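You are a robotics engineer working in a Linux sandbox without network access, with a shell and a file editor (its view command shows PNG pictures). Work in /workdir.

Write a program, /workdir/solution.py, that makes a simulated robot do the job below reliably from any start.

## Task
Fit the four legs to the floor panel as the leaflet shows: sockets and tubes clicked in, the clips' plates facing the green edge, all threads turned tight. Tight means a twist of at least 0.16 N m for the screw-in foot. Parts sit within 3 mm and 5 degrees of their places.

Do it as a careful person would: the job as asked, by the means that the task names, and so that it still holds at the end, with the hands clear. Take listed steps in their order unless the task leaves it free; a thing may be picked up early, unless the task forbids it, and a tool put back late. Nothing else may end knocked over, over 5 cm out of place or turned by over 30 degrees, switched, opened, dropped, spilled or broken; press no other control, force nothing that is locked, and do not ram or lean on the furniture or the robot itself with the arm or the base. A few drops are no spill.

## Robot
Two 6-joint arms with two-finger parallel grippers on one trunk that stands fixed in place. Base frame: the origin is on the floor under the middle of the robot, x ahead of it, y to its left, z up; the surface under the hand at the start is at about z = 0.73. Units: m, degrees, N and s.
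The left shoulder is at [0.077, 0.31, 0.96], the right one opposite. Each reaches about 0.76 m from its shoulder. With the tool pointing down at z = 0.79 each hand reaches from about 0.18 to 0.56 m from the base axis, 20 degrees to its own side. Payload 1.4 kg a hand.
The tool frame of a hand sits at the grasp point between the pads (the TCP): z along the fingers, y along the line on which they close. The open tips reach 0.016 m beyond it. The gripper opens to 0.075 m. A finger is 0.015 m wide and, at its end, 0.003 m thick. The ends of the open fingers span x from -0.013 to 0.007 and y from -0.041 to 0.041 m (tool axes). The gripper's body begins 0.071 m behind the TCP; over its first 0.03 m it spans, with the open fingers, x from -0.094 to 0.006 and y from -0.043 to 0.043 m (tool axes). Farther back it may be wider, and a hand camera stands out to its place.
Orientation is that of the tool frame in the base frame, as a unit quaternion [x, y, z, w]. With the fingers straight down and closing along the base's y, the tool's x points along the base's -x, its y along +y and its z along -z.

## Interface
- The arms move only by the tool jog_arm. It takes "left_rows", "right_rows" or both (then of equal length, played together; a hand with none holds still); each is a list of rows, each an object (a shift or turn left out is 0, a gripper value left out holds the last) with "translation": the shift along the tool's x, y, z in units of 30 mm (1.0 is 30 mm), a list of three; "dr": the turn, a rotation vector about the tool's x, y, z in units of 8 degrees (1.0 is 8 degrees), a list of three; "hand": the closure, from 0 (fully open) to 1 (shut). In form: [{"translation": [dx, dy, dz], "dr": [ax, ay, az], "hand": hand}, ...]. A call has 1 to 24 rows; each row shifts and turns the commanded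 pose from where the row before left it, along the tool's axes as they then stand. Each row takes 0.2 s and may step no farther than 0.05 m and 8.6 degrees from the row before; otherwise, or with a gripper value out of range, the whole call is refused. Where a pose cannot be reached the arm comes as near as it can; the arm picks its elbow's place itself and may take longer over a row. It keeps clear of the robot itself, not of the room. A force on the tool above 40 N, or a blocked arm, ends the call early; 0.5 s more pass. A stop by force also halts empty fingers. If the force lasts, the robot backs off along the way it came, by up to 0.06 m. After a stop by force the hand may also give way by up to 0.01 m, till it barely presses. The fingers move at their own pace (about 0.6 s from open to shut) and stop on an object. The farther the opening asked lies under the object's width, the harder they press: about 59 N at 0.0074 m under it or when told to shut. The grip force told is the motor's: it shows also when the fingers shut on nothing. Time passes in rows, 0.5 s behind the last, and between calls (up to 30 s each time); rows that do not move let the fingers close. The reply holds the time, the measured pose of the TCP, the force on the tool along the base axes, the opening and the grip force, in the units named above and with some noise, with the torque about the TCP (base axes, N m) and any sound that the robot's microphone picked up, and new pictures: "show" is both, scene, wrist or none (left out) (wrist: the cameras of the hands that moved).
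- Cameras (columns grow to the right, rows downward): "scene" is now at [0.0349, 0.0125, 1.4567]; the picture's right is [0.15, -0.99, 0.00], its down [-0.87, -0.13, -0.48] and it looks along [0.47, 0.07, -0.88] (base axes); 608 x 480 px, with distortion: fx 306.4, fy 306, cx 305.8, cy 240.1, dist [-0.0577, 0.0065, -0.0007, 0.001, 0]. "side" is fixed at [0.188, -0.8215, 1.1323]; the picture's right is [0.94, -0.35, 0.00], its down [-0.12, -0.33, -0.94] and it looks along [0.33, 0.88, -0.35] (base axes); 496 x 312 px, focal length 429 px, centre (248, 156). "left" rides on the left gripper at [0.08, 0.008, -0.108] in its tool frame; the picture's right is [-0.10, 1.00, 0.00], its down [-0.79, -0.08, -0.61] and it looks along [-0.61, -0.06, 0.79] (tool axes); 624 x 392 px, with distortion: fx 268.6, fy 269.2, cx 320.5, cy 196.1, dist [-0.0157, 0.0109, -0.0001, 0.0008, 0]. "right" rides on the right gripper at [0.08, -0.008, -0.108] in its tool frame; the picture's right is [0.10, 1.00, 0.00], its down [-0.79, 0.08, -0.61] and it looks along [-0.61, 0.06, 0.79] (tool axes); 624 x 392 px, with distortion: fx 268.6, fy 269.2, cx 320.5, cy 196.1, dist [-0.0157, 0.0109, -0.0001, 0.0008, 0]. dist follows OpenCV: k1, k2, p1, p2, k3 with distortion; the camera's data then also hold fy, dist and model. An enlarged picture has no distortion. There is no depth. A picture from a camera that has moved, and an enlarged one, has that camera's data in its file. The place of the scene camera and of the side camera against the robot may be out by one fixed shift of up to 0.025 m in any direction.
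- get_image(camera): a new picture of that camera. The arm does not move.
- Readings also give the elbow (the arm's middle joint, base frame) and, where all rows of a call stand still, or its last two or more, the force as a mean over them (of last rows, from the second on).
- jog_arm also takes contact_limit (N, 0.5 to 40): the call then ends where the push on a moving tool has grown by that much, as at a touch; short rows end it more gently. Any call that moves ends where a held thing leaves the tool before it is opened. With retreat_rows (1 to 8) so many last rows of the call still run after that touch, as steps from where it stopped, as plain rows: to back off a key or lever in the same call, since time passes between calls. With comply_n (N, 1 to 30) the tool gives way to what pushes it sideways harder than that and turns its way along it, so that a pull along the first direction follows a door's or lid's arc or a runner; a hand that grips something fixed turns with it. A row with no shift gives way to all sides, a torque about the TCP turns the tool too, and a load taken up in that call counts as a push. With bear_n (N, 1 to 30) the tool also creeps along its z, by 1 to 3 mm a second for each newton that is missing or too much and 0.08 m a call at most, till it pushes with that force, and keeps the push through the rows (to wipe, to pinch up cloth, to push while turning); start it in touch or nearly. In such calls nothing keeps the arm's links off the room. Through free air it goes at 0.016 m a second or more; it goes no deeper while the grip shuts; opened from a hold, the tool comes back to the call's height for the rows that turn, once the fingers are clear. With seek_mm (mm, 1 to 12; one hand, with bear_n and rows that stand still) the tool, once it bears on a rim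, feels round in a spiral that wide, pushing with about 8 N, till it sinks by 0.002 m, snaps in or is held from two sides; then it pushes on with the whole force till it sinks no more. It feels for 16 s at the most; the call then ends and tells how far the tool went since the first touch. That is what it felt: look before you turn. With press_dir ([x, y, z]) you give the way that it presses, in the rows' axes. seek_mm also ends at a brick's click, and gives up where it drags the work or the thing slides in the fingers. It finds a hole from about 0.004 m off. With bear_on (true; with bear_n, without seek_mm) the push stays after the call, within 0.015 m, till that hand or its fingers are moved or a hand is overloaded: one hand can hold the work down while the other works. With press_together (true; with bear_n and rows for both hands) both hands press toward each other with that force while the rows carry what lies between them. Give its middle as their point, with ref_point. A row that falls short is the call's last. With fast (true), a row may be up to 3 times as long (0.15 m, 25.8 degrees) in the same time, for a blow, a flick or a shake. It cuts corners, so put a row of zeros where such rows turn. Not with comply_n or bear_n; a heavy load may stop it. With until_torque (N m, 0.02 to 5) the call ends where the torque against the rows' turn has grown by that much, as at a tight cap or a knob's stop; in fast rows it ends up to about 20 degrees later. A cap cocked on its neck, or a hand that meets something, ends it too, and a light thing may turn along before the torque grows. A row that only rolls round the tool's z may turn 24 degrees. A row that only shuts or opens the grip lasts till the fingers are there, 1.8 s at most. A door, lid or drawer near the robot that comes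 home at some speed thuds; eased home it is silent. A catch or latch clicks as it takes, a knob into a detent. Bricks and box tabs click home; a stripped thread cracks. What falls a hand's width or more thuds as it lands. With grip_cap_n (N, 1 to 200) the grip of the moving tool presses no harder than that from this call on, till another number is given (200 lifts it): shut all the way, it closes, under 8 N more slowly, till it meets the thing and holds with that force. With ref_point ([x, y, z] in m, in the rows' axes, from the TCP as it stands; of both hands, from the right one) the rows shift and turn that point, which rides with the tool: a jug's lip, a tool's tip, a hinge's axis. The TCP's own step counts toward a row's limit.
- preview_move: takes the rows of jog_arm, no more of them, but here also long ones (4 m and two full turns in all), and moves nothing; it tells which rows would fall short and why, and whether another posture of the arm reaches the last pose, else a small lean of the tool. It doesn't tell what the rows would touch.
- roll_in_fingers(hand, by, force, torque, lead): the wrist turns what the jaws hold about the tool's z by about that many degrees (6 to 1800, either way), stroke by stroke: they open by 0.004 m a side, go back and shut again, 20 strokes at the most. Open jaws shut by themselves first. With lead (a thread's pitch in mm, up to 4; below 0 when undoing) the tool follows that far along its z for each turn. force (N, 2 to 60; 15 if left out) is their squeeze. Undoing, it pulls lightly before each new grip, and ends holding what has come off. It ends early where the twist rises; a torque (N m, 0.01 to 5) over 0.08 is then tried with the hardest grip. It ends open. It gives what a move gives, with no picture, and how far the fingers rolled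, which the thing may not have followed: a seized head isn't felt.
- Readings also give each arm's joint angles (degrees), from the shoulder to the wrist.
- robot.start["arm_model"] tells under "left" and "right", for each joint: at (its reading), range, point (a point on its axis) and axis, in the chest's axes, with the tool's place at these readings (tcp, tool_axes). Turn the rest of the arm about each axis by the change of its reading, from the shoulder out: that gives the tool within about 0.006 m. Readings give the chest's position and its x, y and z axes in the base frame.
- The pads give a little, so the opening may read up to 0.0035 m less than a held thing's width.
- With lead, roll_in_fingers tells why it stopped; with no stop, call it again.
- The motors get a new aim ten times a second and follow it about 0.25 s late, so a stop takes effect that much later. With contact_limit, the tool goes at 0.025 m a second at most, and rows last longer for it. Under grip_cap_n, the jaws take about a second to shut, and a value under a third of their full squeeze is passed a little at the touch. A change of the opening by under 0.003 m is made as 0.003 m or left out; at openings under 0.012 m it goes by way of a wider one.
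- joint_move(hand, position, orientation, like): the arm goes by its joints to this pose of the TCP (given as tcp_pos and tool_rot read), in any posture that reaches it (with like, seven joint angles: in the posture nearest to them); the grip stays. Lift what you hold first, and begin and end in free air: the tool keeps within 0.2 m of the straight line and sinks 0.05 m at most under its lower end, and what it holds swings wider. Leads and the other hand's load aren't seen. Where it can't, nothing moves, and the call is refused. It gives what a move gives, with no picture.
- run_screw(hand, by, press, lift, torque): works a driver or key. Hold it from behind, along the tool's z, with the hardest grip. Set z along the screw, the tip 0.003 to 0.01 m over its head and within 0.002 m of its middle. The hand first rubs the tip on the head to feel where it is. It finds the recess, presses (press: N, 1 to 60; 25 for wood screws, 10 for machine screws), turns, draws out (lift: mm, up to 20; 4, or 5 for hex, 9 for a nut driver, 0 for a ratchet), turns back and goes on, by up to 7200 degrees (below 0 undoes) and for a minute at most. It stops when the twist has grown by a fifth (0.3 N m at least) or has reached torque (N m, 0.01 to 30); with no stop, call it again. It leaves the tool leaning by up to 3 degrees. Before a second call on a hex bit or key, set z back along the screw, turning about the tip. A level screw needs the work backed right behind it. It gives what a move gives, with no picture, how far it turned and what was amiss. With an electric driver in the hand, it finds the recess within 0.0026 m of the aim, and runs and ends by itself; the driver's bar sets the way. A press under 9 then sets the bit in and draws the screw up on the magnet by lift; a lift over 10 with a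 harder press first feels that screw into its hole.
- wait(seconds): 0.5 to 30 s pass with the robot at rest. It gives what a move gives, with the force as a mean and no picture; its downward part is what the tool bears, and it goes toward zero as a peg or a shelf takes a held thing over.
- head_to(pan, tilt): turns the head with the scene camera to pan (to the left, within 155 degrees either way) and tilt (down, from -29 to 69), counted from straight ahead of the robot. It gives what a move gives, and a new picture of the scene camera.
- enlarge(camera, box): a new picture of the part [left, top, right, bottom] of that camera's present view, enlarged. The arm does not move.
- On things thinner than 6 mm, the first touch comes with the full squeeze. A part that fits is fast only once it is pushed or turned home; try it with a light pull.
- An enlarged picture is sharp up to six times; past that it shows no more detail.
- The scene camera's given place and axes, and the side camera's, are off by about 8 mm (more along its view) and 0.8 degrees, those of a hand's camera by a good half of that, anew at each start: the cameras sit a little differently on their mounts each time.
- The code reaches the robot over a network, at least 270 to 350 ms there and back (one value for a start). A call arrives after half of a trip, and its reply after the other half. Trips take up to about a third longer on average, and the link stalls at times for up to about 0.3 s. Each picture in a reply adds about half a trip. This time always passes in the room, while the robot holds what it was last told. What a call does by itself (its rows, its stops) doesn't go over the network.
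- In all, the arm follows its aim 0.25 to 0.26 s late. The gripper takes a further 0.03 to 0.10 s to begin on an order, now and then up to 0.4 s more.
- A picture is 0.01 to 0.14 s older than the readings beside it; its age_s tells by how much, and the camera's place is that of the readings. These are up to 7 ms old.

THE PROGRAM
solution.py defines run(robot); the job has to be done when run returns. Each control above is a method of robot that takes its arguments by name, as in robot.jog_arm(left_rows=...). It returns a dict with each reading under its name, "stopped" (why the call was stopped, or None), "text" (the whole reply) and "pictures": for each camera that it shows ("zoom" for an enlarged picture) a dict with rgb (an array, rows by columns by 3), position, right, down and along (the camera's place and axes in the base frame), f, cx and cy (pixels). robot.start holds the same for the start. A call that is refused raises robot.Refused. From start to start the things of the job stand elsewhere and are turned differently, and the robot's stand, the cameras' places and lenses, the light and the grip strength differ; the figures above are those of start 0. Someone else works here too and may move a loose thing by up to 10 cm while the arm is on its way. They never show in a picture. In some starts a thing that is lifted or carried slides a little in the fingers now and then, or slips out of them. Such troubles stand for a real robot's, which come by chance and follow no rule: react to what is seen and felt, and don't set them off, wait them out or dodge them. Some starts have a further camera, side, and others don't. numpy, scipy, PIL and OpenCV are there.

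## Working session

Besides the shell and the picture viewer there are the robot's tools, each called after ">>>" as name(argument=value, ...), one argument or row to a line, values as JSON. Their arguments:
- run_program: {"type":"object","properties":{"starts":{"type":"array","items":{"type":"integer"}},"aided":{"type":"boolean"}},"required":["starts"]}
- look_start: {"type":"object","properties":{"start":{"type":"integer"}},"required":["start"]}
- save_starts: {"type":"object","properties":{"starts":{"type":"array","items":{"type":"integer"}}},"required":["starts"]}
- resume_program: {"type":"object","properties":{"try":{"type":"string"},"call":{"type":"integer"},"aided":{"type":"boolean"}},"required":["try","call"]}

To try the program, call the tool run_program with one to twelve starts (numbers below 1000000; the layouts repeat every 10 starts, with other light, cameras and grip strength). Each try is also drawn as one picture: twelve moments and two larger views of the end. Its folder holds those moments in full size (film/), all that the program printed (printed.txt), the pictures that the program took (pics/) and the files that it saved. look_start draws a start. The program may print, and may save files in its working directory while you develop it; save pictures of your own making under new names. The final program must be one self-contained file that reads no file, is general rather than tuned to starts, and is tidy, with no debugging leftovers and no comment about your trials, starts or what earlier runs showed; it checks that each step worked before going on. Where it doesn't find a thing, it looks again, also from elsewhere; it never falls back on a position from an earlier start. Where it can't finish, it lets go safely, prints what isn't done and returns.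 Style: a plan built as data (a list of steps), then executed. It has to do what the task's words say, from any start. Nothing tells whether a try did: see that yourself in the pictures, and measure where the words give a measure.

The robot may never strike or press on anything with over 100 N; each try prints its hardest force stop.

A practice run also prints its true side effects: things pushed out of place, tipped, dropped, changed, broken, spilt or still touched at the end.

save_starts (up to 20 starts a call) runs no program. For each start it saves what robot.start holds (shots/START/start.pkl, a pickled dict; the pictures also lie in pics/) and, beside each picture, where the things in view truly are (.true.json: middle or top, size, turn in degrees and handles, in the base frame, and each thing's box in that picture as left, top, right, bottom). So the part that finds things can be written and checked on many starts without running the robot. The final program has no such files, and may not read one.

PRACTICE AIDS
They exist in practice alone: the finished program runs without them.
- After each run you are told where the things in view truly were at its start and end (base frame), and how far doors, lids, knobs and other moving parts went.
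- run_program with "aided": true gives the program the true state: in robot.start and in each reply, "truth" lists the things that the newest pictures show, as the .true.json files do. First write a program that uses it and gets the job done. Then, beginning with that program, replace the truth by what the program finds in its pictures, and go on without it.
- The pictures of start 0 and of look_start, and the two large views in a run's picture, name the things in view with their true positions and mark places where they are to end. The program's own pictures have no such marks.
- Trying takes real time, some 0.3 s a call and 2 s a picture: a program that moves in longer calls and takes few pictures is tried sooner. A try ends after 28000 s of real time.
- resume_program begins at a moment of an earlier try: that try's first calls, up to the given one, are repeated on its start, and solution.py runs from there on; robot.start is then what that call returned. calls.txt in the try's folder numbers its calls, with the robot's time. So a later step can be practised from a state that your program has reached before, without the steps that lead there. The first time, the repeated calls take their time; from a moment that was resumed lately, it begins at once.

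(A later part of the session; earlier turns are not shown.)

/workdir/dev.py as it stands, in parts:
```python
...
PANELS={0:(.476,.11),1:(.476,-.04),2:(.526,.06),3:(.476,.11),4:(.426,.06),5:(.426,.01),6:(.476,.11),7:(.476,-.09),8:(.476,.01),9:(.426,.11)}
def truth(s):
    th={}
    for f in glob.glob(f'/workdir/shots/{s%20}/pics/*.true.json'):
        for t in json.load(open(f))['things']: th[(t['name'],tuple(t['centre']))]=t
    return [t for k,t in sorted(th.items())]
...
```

```bash
cd /workdir && cat src/c_vision.py dev.py exp/common.py exp/simple.py exp/e3.py
```

```text
# --------------------------------------------------------------------------------------
# Seeing: fitting the kit's edges to pictures
# --------------------------------------------------------------------------------------

def stated_camera(picture):
    axes = np.stack([picture["right"], picture["down"], picture["along"]], 1)
    return pose(Rotation.from_matrix(axes).as_matrix(), picture["position"])


def spread(metres, degrees):
    """Covariance of a pose that is known to about so much."""
    return np.diag(np.concatenate([np.broadcast_to(metres, 3), np.broadcast_to(degrees, 3) * DEG]) ** 2)


def sample(image, pixels):
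    flat = pixels.reshape(len(pixels), -1, 2).astype(np.float32)
    values = cv2.remap(image, flat, None, cv2.INTER_LINEAR, borderMode=cv2.BORDER_REPLICATE)
    return values.reshape(pixels.shape[:-1] + image.shape[2:])


class View:
    """A picture, the pose of its camera in the board's frame, and what is hidden in it."""

    def __init__(self, picture, camera):
        self.rgb = np.asarray(picture["rgb"], np.float32)
        self.size = np.array(self.rgb.shape[1::-1])
        self.focal = np.array([picture["f"], picture.get("fy", picture["f"])], float)
        self.centre = np.array([picture["cx"], picture["cy"]], float)
        self.dist = np.array(picture.get("dist", np.zeros(5)), float)
        self.camera = camera
        self.hidden = np.zeros(self.rgb.shape[:2], np.uint8)

    @property
    def eye(self):
        return self.camera[:3, 3]

    def project(self, points):
        local = (points - self.eye) @ self.camera[:3, :3]
        flat = np.clip(local[..., :2] / np.maximum(local[..., 2:], 5 * MM), -2.0, 2.0)
        if self.dist.any():
            k1, k2, p1, p2 = self.dist[:4]
            x, y = flat[..., 0], flat[..., 1]
            r2 = x * x + y * y
            gain = 1 + k1 * r2 + k2 * r2 * r2
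            flat = np.stack([x * gain + 2 * p1 * x * y + p2 * (r2 + 2 * x * x),
                             y * gain + 2 * p2 * x * y + p1 * (r2 + 2 * y * y)], -1)
        return flat * self.focal + self.centre

    def shows(self, pixels, border=3):
        within = np.all((pixels > border) & (pixels < self.size - 1 - border), -1)
        index = np.clip(pixels + 0.5, 0, self.size - 1).astype(int)
        return within & (self.hidden[index[..., 1], index[..., 0]] == 0)

    def paint(self, mask, pieces, margin=0):
        for piece in pieces:
            hull = cv2.convexHull(np.round(self.project(piece) * 4).astype(np.int32))
            cv2.fillConvexPoly(mask, hull, 1, shift=2)
            if margin:
                cv2.polylines(mask, [hull], True, 1, 2 * margin, shift=2)
        return mask

    def hide(self, pieces, margin=3):
        self.paint(self.hidden, pieces, margin)

    def warmth(self, blur=1.0):
        soft = cv2.GaussianBlur(self.rgb, (0, 0), blur)
        return np.log((soft[..., 0] + 6) / (soft[..., 2] + 6))


def find_edges(view, shape, points, tangents, kinds, reach):
    """Looks across each model edge for an edge in the picture, within reach (pixels, one for each point).

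    Returns the pixels, their normals, the offsets at which edges lie, and the edges' contrast.
    """
    pixels = view.project(points)
    along = unit(view.project(points + 1e-4 * tangents) - pixels)
    normals = along[:, ::-1] * [-1, 1]
    stride = max(0.5, reach.max() / 14)
    offsets = np.arange(-int(reach.max() / stride) - 5, int(reach.max() / stride) + 6) * stride
    line = pixels[:, None] + offsets[:, None] * normals[:, None]
    profile = sum(sample(view.rgb, line + s * max(1, stride) * along[:, None]) for s in (-1, 0, 1)) / 3
    sigma = max(1.0 / stride, 1.0)
    light = profile.mean(2)
    level = light.mean(1, keepdims=True) + 15
    rise = ndimage.gaussian_filter1d(light, sigma, order=1) * sigma * 2.5 / level
    tint = ndimage.gaussian_filter1d(profile[..., 0] - profile[..., 2], sigma, order=1) * sigma * 2.5 / level
    either = np.hypot(rise, tint)
    outline = np.hypot(np.maximum(rise, 0), tint) if shape.dark else either
    wood = -ndimage.gaussian_filter1d(profile[..., 0], sigma, order=1) * sigma * 2.5 / level
    stripe = (ndimage.gaussian_filter1d(light, sigma) - ndimage.gaussian_filter1d(light, 2.5 * sigma)) * 2.5 / level
    strength = np.choose(kinds[:, None], [outline, either, stripe, wood])
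    before, middle, after = strength[:, :-2], strength[:, 1:-1], strength[:, 2:]
    closeness = (offsets[1:-1] / reach[:, None]) ** 2
    peaks = np.where((middle > before) & (middle >= after) & (closeness <= 1), middle * np.exp(-0.7 * closeness), 0)
    rows, best = np.arange(len(points)), peaks.argmax(1)
    a, b, c = before[rows, best], middle[rows, best], after[rows, best]
    found = offsets[best + 1] + stride * np.clip(0.5 * (a - c) / np.minimum(a - 2 * b + c, -1e-9), -0.5, 0.5)
    return pixels, normals, found, np.where(peaks[rows, best] > 0, b, 0)


@dataclass
class Fit:
    pose: np.ndarray
    covariance: np.ndarray                          # of a shift of the pivot and a turn about it
    support: list = field(default_factory=list)     # for each view, the share of edges that were found
    count: list = field(default_factory=list)       # for each view, the edge points that it could show
    creases: float = 0.0                            # the share of inner edges that were found


def turned_about(T, pivot, step):
    R = rot(step[3:])
    return pose(R, pivot + step[:3] - R @ pivot) @ T


def fit(shape, views, T, covariance, reaches, pivot=None, in_pixels=False, expected=None):
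    """Moves a shape from pose T till its edges lie on those in the views.

    The search narrows through the reaches (metres at the edge, or pixels). The covariance tells how far the
    shape may be from the expected pose (T, if none is given).
    """
    expected = T if expected is None else expected
    anchor = shape.middle if pivot is None else apply(inverse(expected), pivot)
    prior = np.linalg.inv(covariance)
    result = Fit(T, covariance)
    for reach in reaches:
        centre = apply(T, anchor)
        rows, errors, scales, tallies = [], [], [], []
        for view in views:
            points, tangents, kinds = shape.edges(apply(inverse(T), view.eye))
            points, tangents = apply(T, points), tangents @ T[:3, :3].T
            shown = view.shows(view.project(points))
            points, tangents, kinds = points[shown], tangents[shown], kinds[shown]
            if len(points) == 0:
                tallies.append((kinds, np.zeros(0, bool)))
                continue
            pixel = (points - view.eye) @ view.camera[:3, 2] / view.focal[0]
            window = np.full(len(points), float(reach)) if in_pixels else np.maximum(reach / pixel, 2.0)
            pixels, normals, found, contrast = find_edges(view, shape, points, tangents, kinds, window)
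            slope = np.stack([np.sum((view.project(points + 1e-5 * e) - pixels) * normals, 1) for e in np.eye(3)], 1) / 1e-5
            good = contrast > 0.07
            noise = np.maximum(window / 5, 0.35) * np.where(kinds == CREASE, 1.6, 1.0)
            rows.append(np.concatenate([slope, np.cross(points - centre, slope)], 1)[good])
            errors.append(found[good])
            scales.append(noise[good])
            tallies.append((kinds, good & (abs(found) < np.maximum(1.0, 0 if in_pixels else 0.7 * MM / pixel))))
        result.count = [len(kinds) for kinds, _ in tallies]
        result.support = [hit[kinds != CREASE].sum() / max(1, (kinds != CREASE).sum()) for kinds, hit in tallies]
        inner = np.concatenate([hit[(kinds == CREASE) | (kinds == STRIPE)] for kinds, hit in tallies])
        result.creases = inner.sum() / (len(inner) + 3)
        if not rows:
            break
        J = np.concatenate(rows) / np.concatenate(scales)[:, None]
        error = np.concatenate(errors) / np.concatenate(scales)
        drift = np.concatenate([centre - apply(expected, anchor), rotvec(T[:3, :3] @ expected[:3, :3].T)])
        step = np.zeros(6)
        for softness in (3.0, 2.0, 1.5, 1.0, 1.0):
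            weight = 0.25 / (1 + ((error - J @ step) / softness) ** 2)
            information = (J.T * weight) @ J + prior
            step = np.linalg.solve(information, (J.T * weight) @ error - prior @ drift)
        T = turned_about(T, centre, step)
        result.pose, result.covariance = T, np.linalg.inv(information)
    return result


def search_board(view):
    """The board's pose in the frame of the view's camera pose, from the pattern of blue and wood."""
    cell = 5 * MM
    xs, ys = np.arange(0.05, 1.0, cell), np.arange(-0.9, 0.9, cell)
    grid = np.stack(np.broadcast_arrays(xs[:, None], ys, BOARD_TOP), -1)
    flat = sample(view.warmth(), view.project(grid))
    local = np.stack(np.broadcast_arrays(np.arange(-0.2, 0.22, cell)[:, None], np.arange(-0.49, 0.49, cell), 0.0), -1)
    best = (-1.0, None)
    for yaw in np.arange(-24, 25, 2) * DEG:
        pattern = (~ground(local @ rot(EZ * yaw))[1]).astype(np.float32)
        _, score, _, (column, row) = cv2.minMaxLoc(cv2.matchTemplate(flat, pattern, cv2.TM_CCOEFF_NORMED))
        if score > best[0]:
            best = (score, pose(rot(EZ * yaw), np.array([xs[row], ys[column], 0]) - local[0, 0]))
    return best[1] if best[0] > 0.4 else None


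def search_camera(view, pivot, metres, degrees):
    """Turns and shifts the view's camera about the pivot till the pattern of blue and wood is met."""
    points = corners(np.arange(-0.185, 0.21, 0.011), np.arange(-0.48, 0.49, 0.011), [0])
    points[:, 2], blue = ground(points)
    shown = view.shows(view.project(points), 25)
    points, blue = points[shown], blue[shown]
    if min(blue.sum(), (~blue).sum()) < 20:
        return
    wanted = unit(blue.mean() - blue)
    random = np.random.default_rng(0)
    best, width = np.zeros(6), np.array([metres] * 3 + [degrees * DEG] * 3)
    for blur in (10, 7, 5, 3, 2):
        warmth = view.warmth(blur)
        steps = best + np.concatenate([np.zeros((1, 6)), random.normal(size=(150, 6))]) * width
        moved = (points - pivot) @ np.swapaxes(rot(steps[:, 3:]), 1, 2) + (pivot + steps[:, None, :3])
        seen = sample(warmth, view.project(moved))
        score = unit(seen - seen.mean(1, keepdims=True)) @ wanted
        best, width = steps[np.argsort(-score)[:5]].mean(0), width * 0.6
    view.camera = inverse(turned_about(np.eye(4), pivot, best)) @ view.camera


def locate_camera(views, pivot, covariance, reaches=(8, 4, 2.5, 2)):
    """Corrects the camera that the views share, from the woodwork's edges."""
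    result = fit(WOODWORK, views, np.eye(4), covariance, reaches, pivot=pivot, in_pixels=True)
    for view in views:
        view.camera = inverse(result.pose) @ view.camera
    return result


import pickle, glob, json, numpy as np, cv2, sys
np.set_printoptions(precision=4,suppress=True,linewidth=200)
def load(run,pics=True):
    if not run.startswith('runs/'): run='runs/'+run
    f=open(run+'/log.pkl','rb'); out=[]
    while True:
        try: n,name,k,r=pickle.load(f)
        except Exception: break
        if pics:
            for p in r['pictures'].values(): p['rgb']=cv2.imdecode(p['rgb'],1)
        out.append((n,name,k,r))
    return out
def dec(p):
    return dict(p,rgb=cv2.imdecode(p['rgb'],1)) if p['rgb'].ndim<3 else p
def save(name,rgb): cv2.imwrite('v/'+name+'.png',np.ascontiguousarray(rgb[...,::-1]) if rgb.ndim==3 else rgb)
def grid(ims,cols,w=None):
    ims=[np.dstack([i]*3) if i.ndim==2 else i for i in ims]
    if w: ims=[cv2.resize(i,(w,int(i.shape[0]*w/i.shape[1])),interpolation=cv2.INTER_AREA if i.shape[1]>w else cv2.INTER_CUBIC) for i in ims]
    h=max(i.shape[0] for i in ims); w=max(i.shape[1] for i in ims)
    W=np.zeros((h*((len(ims)+cols-1)//cols),w*cols,3),np.uint8)
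    for j,i in enumerate(ims): W[(j//cols)*h:(j//cols)*h+i.shape[0],(j%cols)*w:(j%cols)*w+i.shape[1]]=i
    return W
PANELS={0:(.476,.11),1:(.476,-.04),2:(.526,.06),3:(.476,.11),4:(.426,.06),5:(.426,.01),6:(.476,.11),7:(.476,-.09),8:(.476,.01),9:(.426,.11)}
def truth(s):
    th={}
    for f in glob.glob(f'/workdir/shots/{s%20}/pics/*.true.json'):
        for t in json.load(open(f))['things']: th[(t['name'],tuple(t['centre']))]=t
    return [t for k,t in sorted(th.items())]
def src(*names):
    g=sys._getframe(1).f_globals
    for f in sorted(glob.glob('/workdir/src/*.py')):
        if not names or f.split('/')[-1][0] in names: exec(compile(open(f).read(),f,'exec'),g)
def draw(view,shape,T,im=None,col=None):
    g=sys._getframe(1).f_globals
    if im is None: im=(255*(view.rgb/255.)**.6).astype(np.uint8)
    P,t,K=shape.edges(g['apply'](g['inverse'](T),view.eye)); uv=view.project(g['apply'](T,P)); ok=view.shows(uv)
    for (u,v),k in zip(uv[ok],K[ok]): cv2.circle(im,(int(u*8),int(v*8)),6,col or [(255,0,0),(0,255,0),(255,255,0),(255,0,255)][k],-1,cv2.LINE_AA,3)
    return im
def scene_views(run):
    g=sys._getframe(1).f_globals; View=g['View']
    L=load(run,False); S=[dec(r['pictures']['scene']) for n,nm,k,r in L if nm=='head_to'][-1]
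    v=View(S,g['stated_camera'](S)); O=g['search_board'](v); v.camera=g['inverse'](O)@v.camera
    g['locate_camera']([v],np.array([0,0,.75]),g['spread'](.02,2),(5,3,2))
    Z=[View(dec(r['pictures']['zoom']),v.camera) for n,nm,k,r in L if nm=='enlarge' and k['camera']=='scene']
    r=g['locate_camera'](Z,np.array([0,0,.75]),g['spread'](.005,.5),(6,3,2)); v.camera=Z[0].camera
    return v,Z,O,r,g['stated_camera'](S)
RUNS={0:'004_start0',1:'004_start1',2:'004_start2',**{s:f'005_start{s}' for s in range(3,10)}}
import pickle, time
class Rec:
    """dev recorder"""
    def __init__(s, robot):
        s._r=robot; s.Refused=robot.Refused; s.start=robot.start; s.f=open('log.pkl','wb'); s.n=0
        s._save('start',{},robot.start)
    def _save(s,name,k,r):
        r=dict(r); 
        if not r.get('stopped') and name in('jog_arm','enlarge','get_image') and not any(x in k for x in('bear_n','until_torque')): r.pop('text',None)
        r['pictures']={c:dict(p,rgb=cv2.imencode('.png',p['rgb'],[cv2.IMWRITE_PNG_COMPRESSION,1])[1]) for c,p in r.get('pictures',{}).items()}
        pickle.dump((s.n,name,k,r),s.f); s.f.flush()
    def note(s,tag,**k):
        pickle.dump((s.n,'note',{'tag':tag},dict(k,pictures={})),s.f); s.f.flush()
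    def __getattr__(s,name):
        def f(**k):
            s.n+=1
            r=getattr(s._r,name)(**k); s._save(name,k,r); return r
        return f
np.set_printoptions(precision=4,suppress=True,linewidth=200)
def qof(r,side):
    j=np.radians(r[side+'_joint angles']); m=MIRROR[side]
    return np.array([m*j[0],j[1],j[3],j[4],m*(j[5]-np.pi/2),m*j[6]])
class B:
    def __init__(s,robot):
        s.r=Rec(robot); s.last=robot.start
        s.cmd={a:forward(a,qof(s.last,a)) for a in SIDES}
    def jm(s,a,T):
        try: s.last=s.r.joint_move(hand=a,position=[float(x) for x in T[:3,3]],orientation=[float(x) for x in Rotation.from_matrix(T[:3,:3]).as_quat()])
        except s.r.Refused as e: print('refused',e); return None
        s.cmd[a]=T; s.r.note('cmd',**s.cmd); return s.last
    def rows(s,a,Ts,hand=None,**k):
        for i in range(0,len(Ts),24):
            rows=[]
            for T in Ts[i:i+24]:
                d=between(s.cmd[a],T); s.cmd[a]=T
                rows.append({'translation':(d[:3]/.03).tolist(),'dr':(d[3:]/DEG/8).tolist()})
                if hand is not None: rows[-1]['hand']=hand
            s.last=s.r.jog_arm(**{a+'_rows':rows},**k); s.r.note('cmd',**s.cmd)
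            if s.last['stopped']: print('STOP',s.last['stopped']); break
        return s.last
    def line(s,a,T,step=.04,**k):
        d=between(s.cmd[a],T); n=int(max(norm(d[:3])/step,norm(d[3:])/DEG/8))+1
        return s.rows(a,[nudged(s.cmd[a],d*(i+1)/n) for i in range(n)],**k)
    def jline(s,a,T,**k):
        q0=solve_joints(a,s.cmd[a])[0]; q1=solve_joints(a,T)[0]
        for n in range(1,200):
            Ts=forward(a,q0+np.linspace(0,1,n+1)[:,None]*(q1-q0)); d=between(Ts[:-1],Ts[1:])
            if norm(d[:,:3],axis=1).max()<.048 and norm(d[:,3:],axis=1).max()<8.4*DEG: break
        return s.rows(a,list(Ts[1:]),**k)
    def park(s,a):
        m=-MIRROR[a]; s.jline(a,pose(tool_axes(m*80*DEG,10*DEG),ARM_BASE[a]+heading(m*80*DEG)*.25+[0,0,.05]))
def proj(p,X):
    d=np.asarray(X)-p['position']; z=d@p['along']; x=d@p['right']/z; y=d@p['down']/z
    k=p.get('dist',np.zeros(5)); r2=x*x+y*y; g=1+k[0]*r2+k[1]*r2*r2
    return np.stack([p['cx']+p['f']*(x*g+2*k[2]*x*y+k[3]*(r2+2*x*x)),p['cy']+p.get('fy',p['f'])*(y*g+k[2]*(r2+2*y*y)+2*k[3]*x*y)],-1)
def zoom(b,cam,p,X,k):
    u,v=proj(p,X); h,w=p['rgb'].shape[:2]; a,c=w/k/2,h/k/2
    u=np.clip(u,a,w-a); v=np.clip(v,c,h-c)
    return b.r.enlarge(camera=cam,box=[int(u-a),int(v-c),int(u+a),int(v+c)])
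def run(robot):
    b=B(robot)
    for a in SIDES:
        m=-MIRROR[a]; b.jm(a,pose(tool_axes(m*80*DEG,10*DEG),ARM_BASE[a]+heading(m*80*DEG)*.28+[0,0,.04]))
    r=b.r.head_to(pan=0,tilt=58); p=r['pictures']['scene']
    th=r['truth']

    for t in th:
        if t['name'] in('leg socket','leg tube','plinth clip','screw-in foot'): zoom(b,'scene',p,np.array(t['centre']),6)
    a='right'; sp=robot.start['pictures']['side']
    for X,az,lean,hand in(([.38,-.36,.97],-22,5,0),([.38,-.36,.97],68,0,0),([.38,-.36,.97],68,0,1)):
        T=pose(tool_axes(az*DEG,lean*DEG),X); print(solve_joints(a,T)[1])
        if not b.jm(a,T): continue
        r=b.rows(a,[T]*4,hand=hand,show='wrist'); zoom(b,'side',sp,apply(T,[-.01,0,-.1]),1.2); 
        zoom(b,a,r['pictures'][a],np.array(r[a+'_tcp_pos']),4 if hand else 2.5)
    b.rows(a,[T]*3,hand=0)
    for a in SIDES[::-1]:
        m=-MIRROR[a]
        for t in th:
            X=np.array(t['centre'])
            if t['name'] in('leg socket','leg tube','plinth clip','screw-in foot') and X[1]*m>0:
                d=X-ARM_BASE[a]; az=np.arctan2(d[1],d[0]); lean=np.clip((np.hypot(*d[:2])-.38)*200,0,35)*DEG
                T=pose(tool_axes(az,lean),X+[0,0,.09 if a=='right' else .05])@shift(0,0,-.02)
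                if X[0]<.33 or solve_joints(a,T)[1]<0.02 or not b.jm(a,T): continue
                r=b.rows(a,[T]*2,show='wrist'); zoom(b,a,r['pictures'][a],X,3)
        b.jm(a,pose(tool_axes(m*80*DEG,10*DEG),ARM_BASE[a]+heading(m*80*DEG)*.28+[0,0,.04]))
```

View /workdir/start0/pics/000_scene.png

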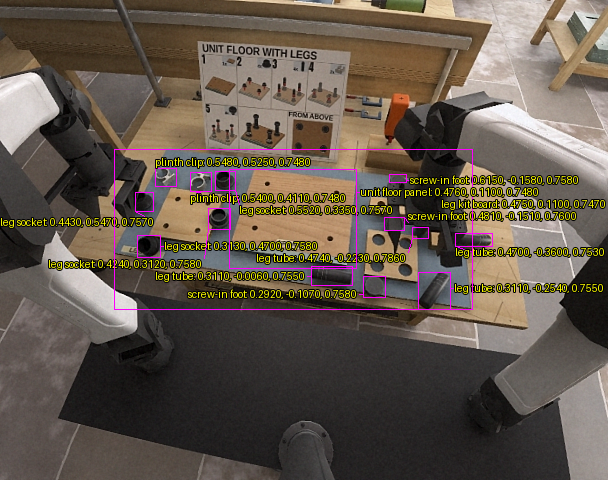

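```bash
cd /workdir && ls v runs/007_start6 runs/007_start6/* | head -100; cat t.py; python -c "
import dev
for s in range(10):
    print('---',s,dev.PANELS[s])
    for t in dev.truth(s):
        if t['name'] in('leg socket','leg tube','plinth clip','screw-in foot'): print(t['name'][:12].ljust(12),[round(x*1000) for x in t['centre']],round(t.get('yaw',0)),round(t.get('tilt',0)),end=' | ')
    print()
"; python -c "
import dev,json
print(json.dumps(dev.truth(0),indent=0)[:3000].replace('\n',' '))"
```

```text
runs/007_start6/calls.txt
runs/007_start6/film.png
runs/007_start6/log.pkl
runs/007_start6/printed.txt
runs/007_start6/solution.py

runs/007_start6:
calls.txt
film
film.png
log.pkl
pics
printed.txt
solution.py

runs/007_start6/film:
00_0s.png
01_4s.png
02_10s.png
03_15s.png
04_20s.png
05_27s.png
06_38s.png
07_44s.png
08_49s.png
09_54s.png
10_61s.png
11_63s.png

runs/007_start6/pics:
000_left.json
000_left.png
000_right.json
000_right.png
000_scene.json
000_scene.png
000_side.json
000_side.png
003_scene.json
003_scene.png
004_zoom.json
004_zoom.png
005_zoom.json
005_zoom.png
006_zoom.json
006_zoom.png
007_zoom.json
007_zoom.png
008_zoom.json
008_zoom.png
009_zoom.json
009_zoom.png
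010_zoom.json
010_zoom.png
011_zoom.json
011_zoom.png
012_zoom.json
012_zoom.png
013_zoom.json
013_zoom.png
015_zoom.json
015_zoom.png
016_zoom.json
016_zoom.png
017_zoom.json
017_zoom.png
018_zoom.json
018_zoom.png
020_right.json
020_right.png
022_zoom.json
022_zoom.png
023_zoom.json
023_zoom.png
025_right.json
025_right.png
026_zoom.json
026_zoom.png
027_zoom.json
027_zoom.png
030_right.json
030_right.png
031_zoom.json
031_zoom.png
032_zoom.json
032_zoom.png
036_right.json
036_right.png
037_zoom.json
037_zoom.png
039_right.json
039_right.png
041_zoom.json
041_zoom.png
043_right.json
043_right.png
044_zoom.json
044_zoom.png
047_right.json
047_right.png
from dev import *; src('a','b','c'); import time
ims=[]
for s,run in RUNS.items():
    t=time.time(); v,Z,O,r,C=scene_views(run)
    d=between(shift(-PANELS[s][0]+.001,-PANELS[s][1])@C,v.camera)
    print(s,O[:2,3],np.round(r.support,2),(d[:3]*1e3).round(1),(d[3:]/DEG).round(2),'%.2fs'%(time.time()-t))
    cell=.002; X=np.stack(np.broadcast_arrays(np.arange(.25,-.25,-cell)[:,None],np.arange(.59,-.59,-cell),.757),-1); M=sample(v.rgb,v.project(X)); 
    for z in Z: uv=z.project(X); ok=z.shows(uv); M[ok]=sample(cv2.GaussianBlur(z.rgb,(0,0),1.2),uv)[ok]
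    h,blue=ground(X); L=np.log(M+4); b=np.median(L[blue],0); w=np.median(L[h==PANEL[4]],0); print('    blue',np.exp(b).round(),'wood',np.exp(w).round())
    c=L[...,0]-L[...,2]; c=(c-(b[0]-b[2]))/((w[0]-w[2])-(b[0]-b[2]))
    if s in(1,4,6,8): ims+=[M.astype(np.uint8),np.clip((L.mean(2)-b.mean())*100+180,0,255).astype(np.uint8),np.clip(c*250+60,0,255).astype(np.uint8)]
save('a',grid(ims,3))
--- 0 (0.476, 0.11)
leg socket   [313, 470, 758] 45 26 | leg socket   [424, 312, 758] -166 10 | leg socket   [443, 547, 757] 16 0 | leg socket   [552, 335, 757] 29 0 | leg tube     [311, -254, 755] 59 90 | leg tube     [311, -6, 755] 15 90 | leg tube     [470, -360, 753] -77 101 | leg tube     [474, -223, 786] 79 0 | plinth clip  [540, 411, 748] 80 0 | plinth clip  [548, 525, 748] -30 0 | screw-in foo [292, -107, 758] -24 0 | screw-in foo [481, -151, 760] 19 34 | screw-in foo [607, -288, 758] 6 0 | screw-in foo [615, -158, 758] -42 0 | 
--- 1 (0.476, -0.04)
leg socket   [298, 312, 757] 123 0 | leg socket   [344, 393, 757] -177 0 | leg socket   [361, 158, 758] -83 26 | leg socket   [509, 372, 757] 93 0 | leg tube     [390, -434, 755] 163 90 | leg tube     [485, -256, 755] 168 90 | leg tube     [581, -481, 755] 85 90 | leg tube     [643, -368, 755] 43 90 | plinth clip  [528, 166, 748] 126 0 | plinth clip  [593, 348, 748] -61 0 | screw-in foo [321, -413, 758] 86 0 | screw-in foo [432, -334, 758] -159 0 | screw-in foo [463, -473, 759] -44 8 | screw-in foo [633, -277, 758] 147 0 | 
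--- 2 (0.526, 0.06)
leg socket   [345, 416, 757] -127 0 | leg socket   [426, 249, 758] -1 26 | leg socket   [499, 461, 758] 10 6 | leg socket   [528, 252, 758] 107 26 | leg tube     [359, 122, 755] 16 90 | leg tube     [381, -301, 755] 94 90 | leg tube     [397, -349, 755] 88 90 | leg tube     [661, -291, 755] 2 90 | plinth clip  [636, 397, 748] -3 0 | plinth clip  [707, 329, 748] -3 0 | screw-in foo [344, -122, 758] -130 0 | screw-in foo [494, -411, 749] 35 0 | screw-in foo [530, -172, 760] 162 33 | screw-in foo [617, -356, 762] -72 2 | 
--- 3 (0.476, 0.11)
leg socket   [334, 458, 758] -2 13 | leg socket   [380, 360, 760] -90 0 | leg socket   [462, 307, 758] -69 26 | leg socket   [470, 450, 760] -90 0 | leg tube     [295, 38, 755] -54 90 | leg tube     [299, -101, 755] -32 90 | leg tube     [399, -336, 755] 49 90 | leg tube     [594, -159, 755] 154 90 | plinth clip  [391, 532, 748] 134 0 | plinth clip  [577, 494, 748] 9 0 | screw-in foo [322, -269, 758] 93 0 | screw-in foo [402, -274, 758] -171 0 | screw-in foo [470, -105, 758] -43 0 | screw-in foo [621, -290, 758] 72 0 | 
--- 4 (0.426, 0.06)
leg socket   [280, 289, 758] 148 26 | leg socket   [386, 253, 758] -159 26 | leg socket   [386, 496, 757] -66 0 | leg socket   [504, 279, 757] -49 0 | leg tube     [439, -229, 755] -177 90 | leg tube     [439, -163, 786] -69 0 | leg tube     [541, -152, 755] 160 90 | leg tube     [604, -25, 755] -155 90 | plinth clip  [579, 376, 748] -3 0 | plinth clip  [609, 92, 748] -115 0 | screw-in foo [244, -101, 758] -155 0 | screw-in foo [301, -326, 758] -169 0 | screw-in foo [489, -447, 749] 24 180 | screw-in foo [564, -216, 758] 175 0 | 
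--- 5 (0.426, 0.01)
leg socket   [251, 292, 757] -128 0 | leg socket   [279, 412, 758] -158 26 | leg socket   [466, 213, 758] 179 26 | leg socket   [542, 232, 757] 115 0 | leg tube     [239, -270, 755] -15 90 | leg tube     [438, -205, 755] -173 90 | leg tube     [447, -441, 755] 54 90 | leg tube     [559, -416, 755] 56 90 | plinth clip  [421, 437, 748] -14 0 | plinth clip  [558, 422, 748] 162 0 | screw-in foo [263, -346, 758] -158 0 | screw-in foo [351, -348, 757] 26 56 | screw-in foo [380, -442, 758] -14 0 | screw-in foo [598, -291, 758] 82 0 | 
--- 6 (0.476, 0.11)
leg socket   [289, 230, 757] -93 0 | leg socket   [296, 339, 757] 8 0 | leg socket   [379, 539, 757] -111 0 | leg socket   [630, 475, 757] 22 0 | leg tube     [299, -103, 755] 8 90 | leg tube     [381, -323, 755] 107 90 | leg tube     [596, -166, 755] -70 90 | leg tube     [636, -270, 755] -32 90 | plinth clip  [546, 524, 748] 63 0 | plinth clip  [661, 188, 748] -61 0 | screw-in foo [305, -273, 758] -63 0 | screw-in foo [455, -425, 749] 14 180 | screw-in foo [488, -223, 757] -51 55 | screw-in foo [576, -366, 750] -173 63 | 
--- 7 (0.476, -0.09)
leg socket   [299, 309, 757] 167 0 | leg socket   [317, 218, 758] -122 5 | leg socket   [448, 340, 757] -21 0 | leg socket   [548, 167, 757] -18 0 | leg tube     [354, -451, 755] -160 90 | leg tube     [428, -534, 755] -52 90 | leg tube     [478, -416, 786] 105 0 | leg tube     [634, -482, 755] -13 90 | plinth clip  [567, 320, 748] -86 0 | plinth clip  [658, 147, 748] -27 0 | screw-in foo [308, -388, 758] -16 0 | screw-in foo [310, -306, 758] 108 0 | screw-in foo [564, -534, 758] 8 0 | screw-in foo [607, -336, 758] -65 0 | 
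--- 8 (0.476, 0.01)
leg socket   [302, 203, 757] -87 0 | leg socket   [315, 279, 757] 92 0 | leg socket   [545, 435, 757] 106 0 | leg socket   [649, 341, 757] -57 0 | leg tube     [302, -94, 755] 150 90 | leg tube     [306, 17, 755] -29 90 | leg tube     [488, -300, 755] -179 90 | leg tube     [554, -429, 755] -78 90 | plinth clip  [564, 353, 748] -70 0 | plinth clip  [625, 219, 748] 156 0 | screw-in foo [375, -384, 758] 133 0 | screw-in foo [481, -512, 749] 105 180 | screw-in foo [535, -215, 762] -90 0 | screw-in foo [616, -289, 758] 165 0 | 
--- 9 (0.426, 0.11)
leg socket   [269, 455, 758] -153 26 | leg socket   [419, 513, 757] -173 0 | leg socket   [473, 427, 758] 17 26 | leg socket   [572, 350, 757] 121 0 | leg tube     [238, -30, 755] -40 90 | leg tube     [505, -367, 752] -73 99 | leg tube     [542, -264, 755] 176 90 | leg tube     [554, -186, 755] -138 90 | plinth clip  [249, 315, 748] 130 0 | plinth clip  [565, 453, 748] -68 0 | screw-in foo [277, -242, 758] 6 0 | screw-in foo [367, -349, 758] -162 0 | screw-in foo [422, -214, 758] -5 0 | screw-in foo [598, -107, 758] -12 0 | 
[ { "name": "leg kit board", "centre": [ 0.475, 0.11, 0.747 ], "size": [ 0.92, 0.38, 0.035 ], "yaw": -90.0, "tilt": 0, "foot_top_z": [ 0.73, 0.765 ], "box": [ -1, 84, 444, 296 ] }, { "name": "leg socket", "centre": [ 0.313, 0.47, 0.758 ], "size": [ 0.056, 0.056, 0.037 ], "yaw": 45.0, "tilt": 26, "foot_top_z": [ 0.724, 0.792 ], "box": [ 334, 98, 381, 147 ] }, { "name": "leg socket", "centre": [ 0.424, 0.312, 0.758 ], "size": [ 0.056, 0.056, 0.037 ], "yaw": -166.0, "tilt": 10, "foot_top_z": [ 0.734, 0.783 ], "box": [ 253, 186, 271, 222 ] }, { "name": "leg socket", "centre": [ 0.443, 0.547, 0.757 ], "size": [ 0.056, 0.056, 0.037 ], "yaw": 16.0, "tilt": 0, "foot_top_z": [ 0.739, 0.776 ], "box":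 [ 415, 187, 434, 203 ] }, { "name": "leg socket", "centre": [ 0.552, 0.335, 0.757 ], "size": [ 0.056, 0.056, 0.037 ], "yaw": 29.0, "tilt": 0, "foot_top_z": [ 0.739, 0.776 ], "box": [ 267, 248, 299, 278 ] }, { "name": "leg tube", "centre": [ 0.311, -0.254, 0.755 ], "size": [ 0.032, 0.032, 0.095 ], "yaw": 59.0, "tilt": 90, "foot_top_z": [ 0.739, 0.771 ] }, { "name": "leg tube", "centre": [ 0.311, -0.006, 0.755 ], "size": [ 0.032, 0.032, 0.095 ], "yaw": 15.0, "tilt": 90, "foot_top_z": [ 0.739, 0.771 ], "box": [ -1, 134, 51, 160 ] }, { "name": "leg tube", "centre": [ 0.47, -0.36, 0.753 ], "size": [ 0.032, 0.032, 0.095 ], "yaw": -77.0, "tilt": 101, "foot_top_z": [ 0.729, 0.778 ] }, { "name": "leg tube", "centre": [ 0.474, -0.223, 0.786 ], "size": [ 0.032, 0.032, 0.095 ], "yaw": 79.0, "tilt": 0, "foot_top_z": [ 0.739, 0.834 ] }, { "name": "plinth clip", "centre": [ 0.54, 0.411, 0.748 ], "size": [ 0.042, 0.053, 0.018 ], "yaw": 80.0, "tilt": 0, "foot_top_z": [ 0.739, 0.757 ], "box": [ 312, 239, 339, 268 ] }, { "name": "plinth clip", "centre": [ 0.548, 0.525, 0.748 ], "size": [ 0.042, 0.053, 0.018 ], "yaw": -30.0, "tilt": 0, "foot_top_z": [ 0.739, 0.757 ], "box": [ 372, 236, 397, 267 ] }, { "name": "screw-in foot", "centre": [ 0.292, -0.107, 0.758 ], "size": [ 0.048, 0.048, 0.039 ], "yaw": -24.0, "tilt": 0, "foot_top_z": [ 0.739, 0.778 ] }, { "name": "screw-in foot", "centre": [ 0.481, -0.151, 0.76 ], "size": [ 0.048, 0.048, 0.039 ], "yaw": 19.0, "tilt": 34, "foot_top_z": [ 0.726, 0.793 ], "box": [ -1, 230, 23, 258 ] }, { "name": "screw-in foot", "centre": [ 0.607, -0.288, 0.758 ], "size": [ 0.048, 0.048, 0.039 ], "yaw": 6.0, "tilt": 0, "foot_top_z": [ 0.739, 0.778 ], "box": [ -1, 278, 9, 301 ] }, { "name": "screw-in foot", "centre": [ 0.615, -0.158, 0.758 ], "size": [ 0.048, 0.048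, 0.039 ], "yaw": -42.0, "tilt": 0, "foot_top_z": [ 0.739, 0.778 ], "box": [ 34, 279, 67, 303 ] }, { "name": "unit floor panel", "centre": [ 0.476, 0.11, 0.748 ], "size": [ 0.3, 0.268, 0.018 ], "yaw": -90.0, "tilt": 0, "foot_top_z": [ 0.739, 0.757 ], "box": [ 2, 150, 222, 287 ] } ]
```

```bash
cd /workdir && python mont.py a 5 380 runs/007_start6/pics/0{04,05,06,07,08,09,10,11,12,13,15,16,17,18}_zoom.png runs/007_start6/pics/022_zoom.png; cat mont.py; ls v; ls runs/007_start6/pics | tr '\n' ' '
```

```text
import sys
from PIL import Image, ImageDraw
def mont(files,out,cols=3,w=608):
    ims=[Image.open(f).convert('RGB') for f in files]
    ims=[i.resize((w,int(i.size[1]*w/i.size[0])),Image.BICUBIC) for i in ims]
    h=max(i.size[1] for i in ims)
    W=Image.new('RGB',(w*cols,h*((len(ims)+cols-1)//cols)))
    for j,i in enumerate(ims):
        ImageDraw.Draw(i).text((3,3),files[j].split('/')[-1],fill=(255,255,0))
        W.paste(i,((j%cols)*w,(j//cols)*h))
    W.save(out)
if __name__=='__main__':
    mont(sys.argv[4:],sys.argv[1],int(sys.argv[2]),int(sys.argv[3]))
a.png
b.png
m0.png
m1.png
m2.png
000_left.json 000_left.png 000_right.json 000_right.png 000_scene.json 000_scene.png 000_side.json 000_side.png 003_scene.json 003_scene.png 004_zoom.json 004_zoom.png 005_zoom.json 005_zoom.png 006_zoom.json 006_zoom.png 007_zoom.json 007_zoom.png 008_zoom.json 008_zoom.png 009_zoom.json 009_zoom.png 010_zoom.json 010_zoom.png 011_zoom.json 011_zoom.png 012_zoom.json 012_zoom.png 013_zoom.json 013_zoom.png 015_zoom.json 015_zoom.png 016_zoom.json 016_zoom.png 017_zoom.json 017_zoom.png 018_zoom.json 018_zoom.png 020_right.json 020_right.png 022_zoom.json 022_zoom.png 023_zoom.json 023_zoom.png 025_right.json 025_right.png 026_zoom.json 026_zoom.png 027_zoom.json 027_zoom.png 030_right.json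 030_right.png 031_zoom.json 031_zoom.png 032_zoom.json 032_zoom.png 036_right.json 036_right.png 037_zoom.json 037_zoom.png 039_right.json 039_right.png 041_zoom.json 041_zoom.png 043_right.json 043_right.png 044_zoom.json 044_zoom.png 047_right.json 047_right.png 048_zoom.json 048_zoom.png 050_right.json 050_right.png 051_zoom.json 051_zoom.png 054_right.json 054_right.png 055_zoom.json 055_zoom.png 059_left.json 059_left.png 060_zoom.json 060_zoom.png 062_left.json 062_left.png 063_zoom.json 063_zoom.png 066_left.json 066_left.png 067_zoom.json 067_zoom.png 069_left.json 069_left.png 071_zoom.json 071_zoom.png Traceback (most recent call last):
    format = EXTENSION[ext]
             ~~~~~~~~~^^^^^
KeyError: ''

The above exception was the direct cause of the following exception:

Traceback (most recent call last):
  File "/workdir/mont.py", line 13, in <module>
    mont(sys.argv[4:],sys.argv[1],int(sys.argv[2]),int(sys.argv[3]))
    ~~~~^^^^^^^^^^^^^^^^^^^^^^^^^^^^^^^^^^^^^^^^^^^^^^^^^^^^^^^^^^^^
  File "/workdir/mont.py", line 11, in mont
    W.save(out)
    ~~~~~~^^^^^
ValueError: unknown file extension: 
```

```bash
cd /workdir && python mont.py v/a.png 5 380 runs/007_start6/pics/0{04,05,06,07,08,09,10,11,12,13,15,16,17,18}_zoom.png runs/007_start6/pics/026_zoom.png
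```

```text
(no output)
```

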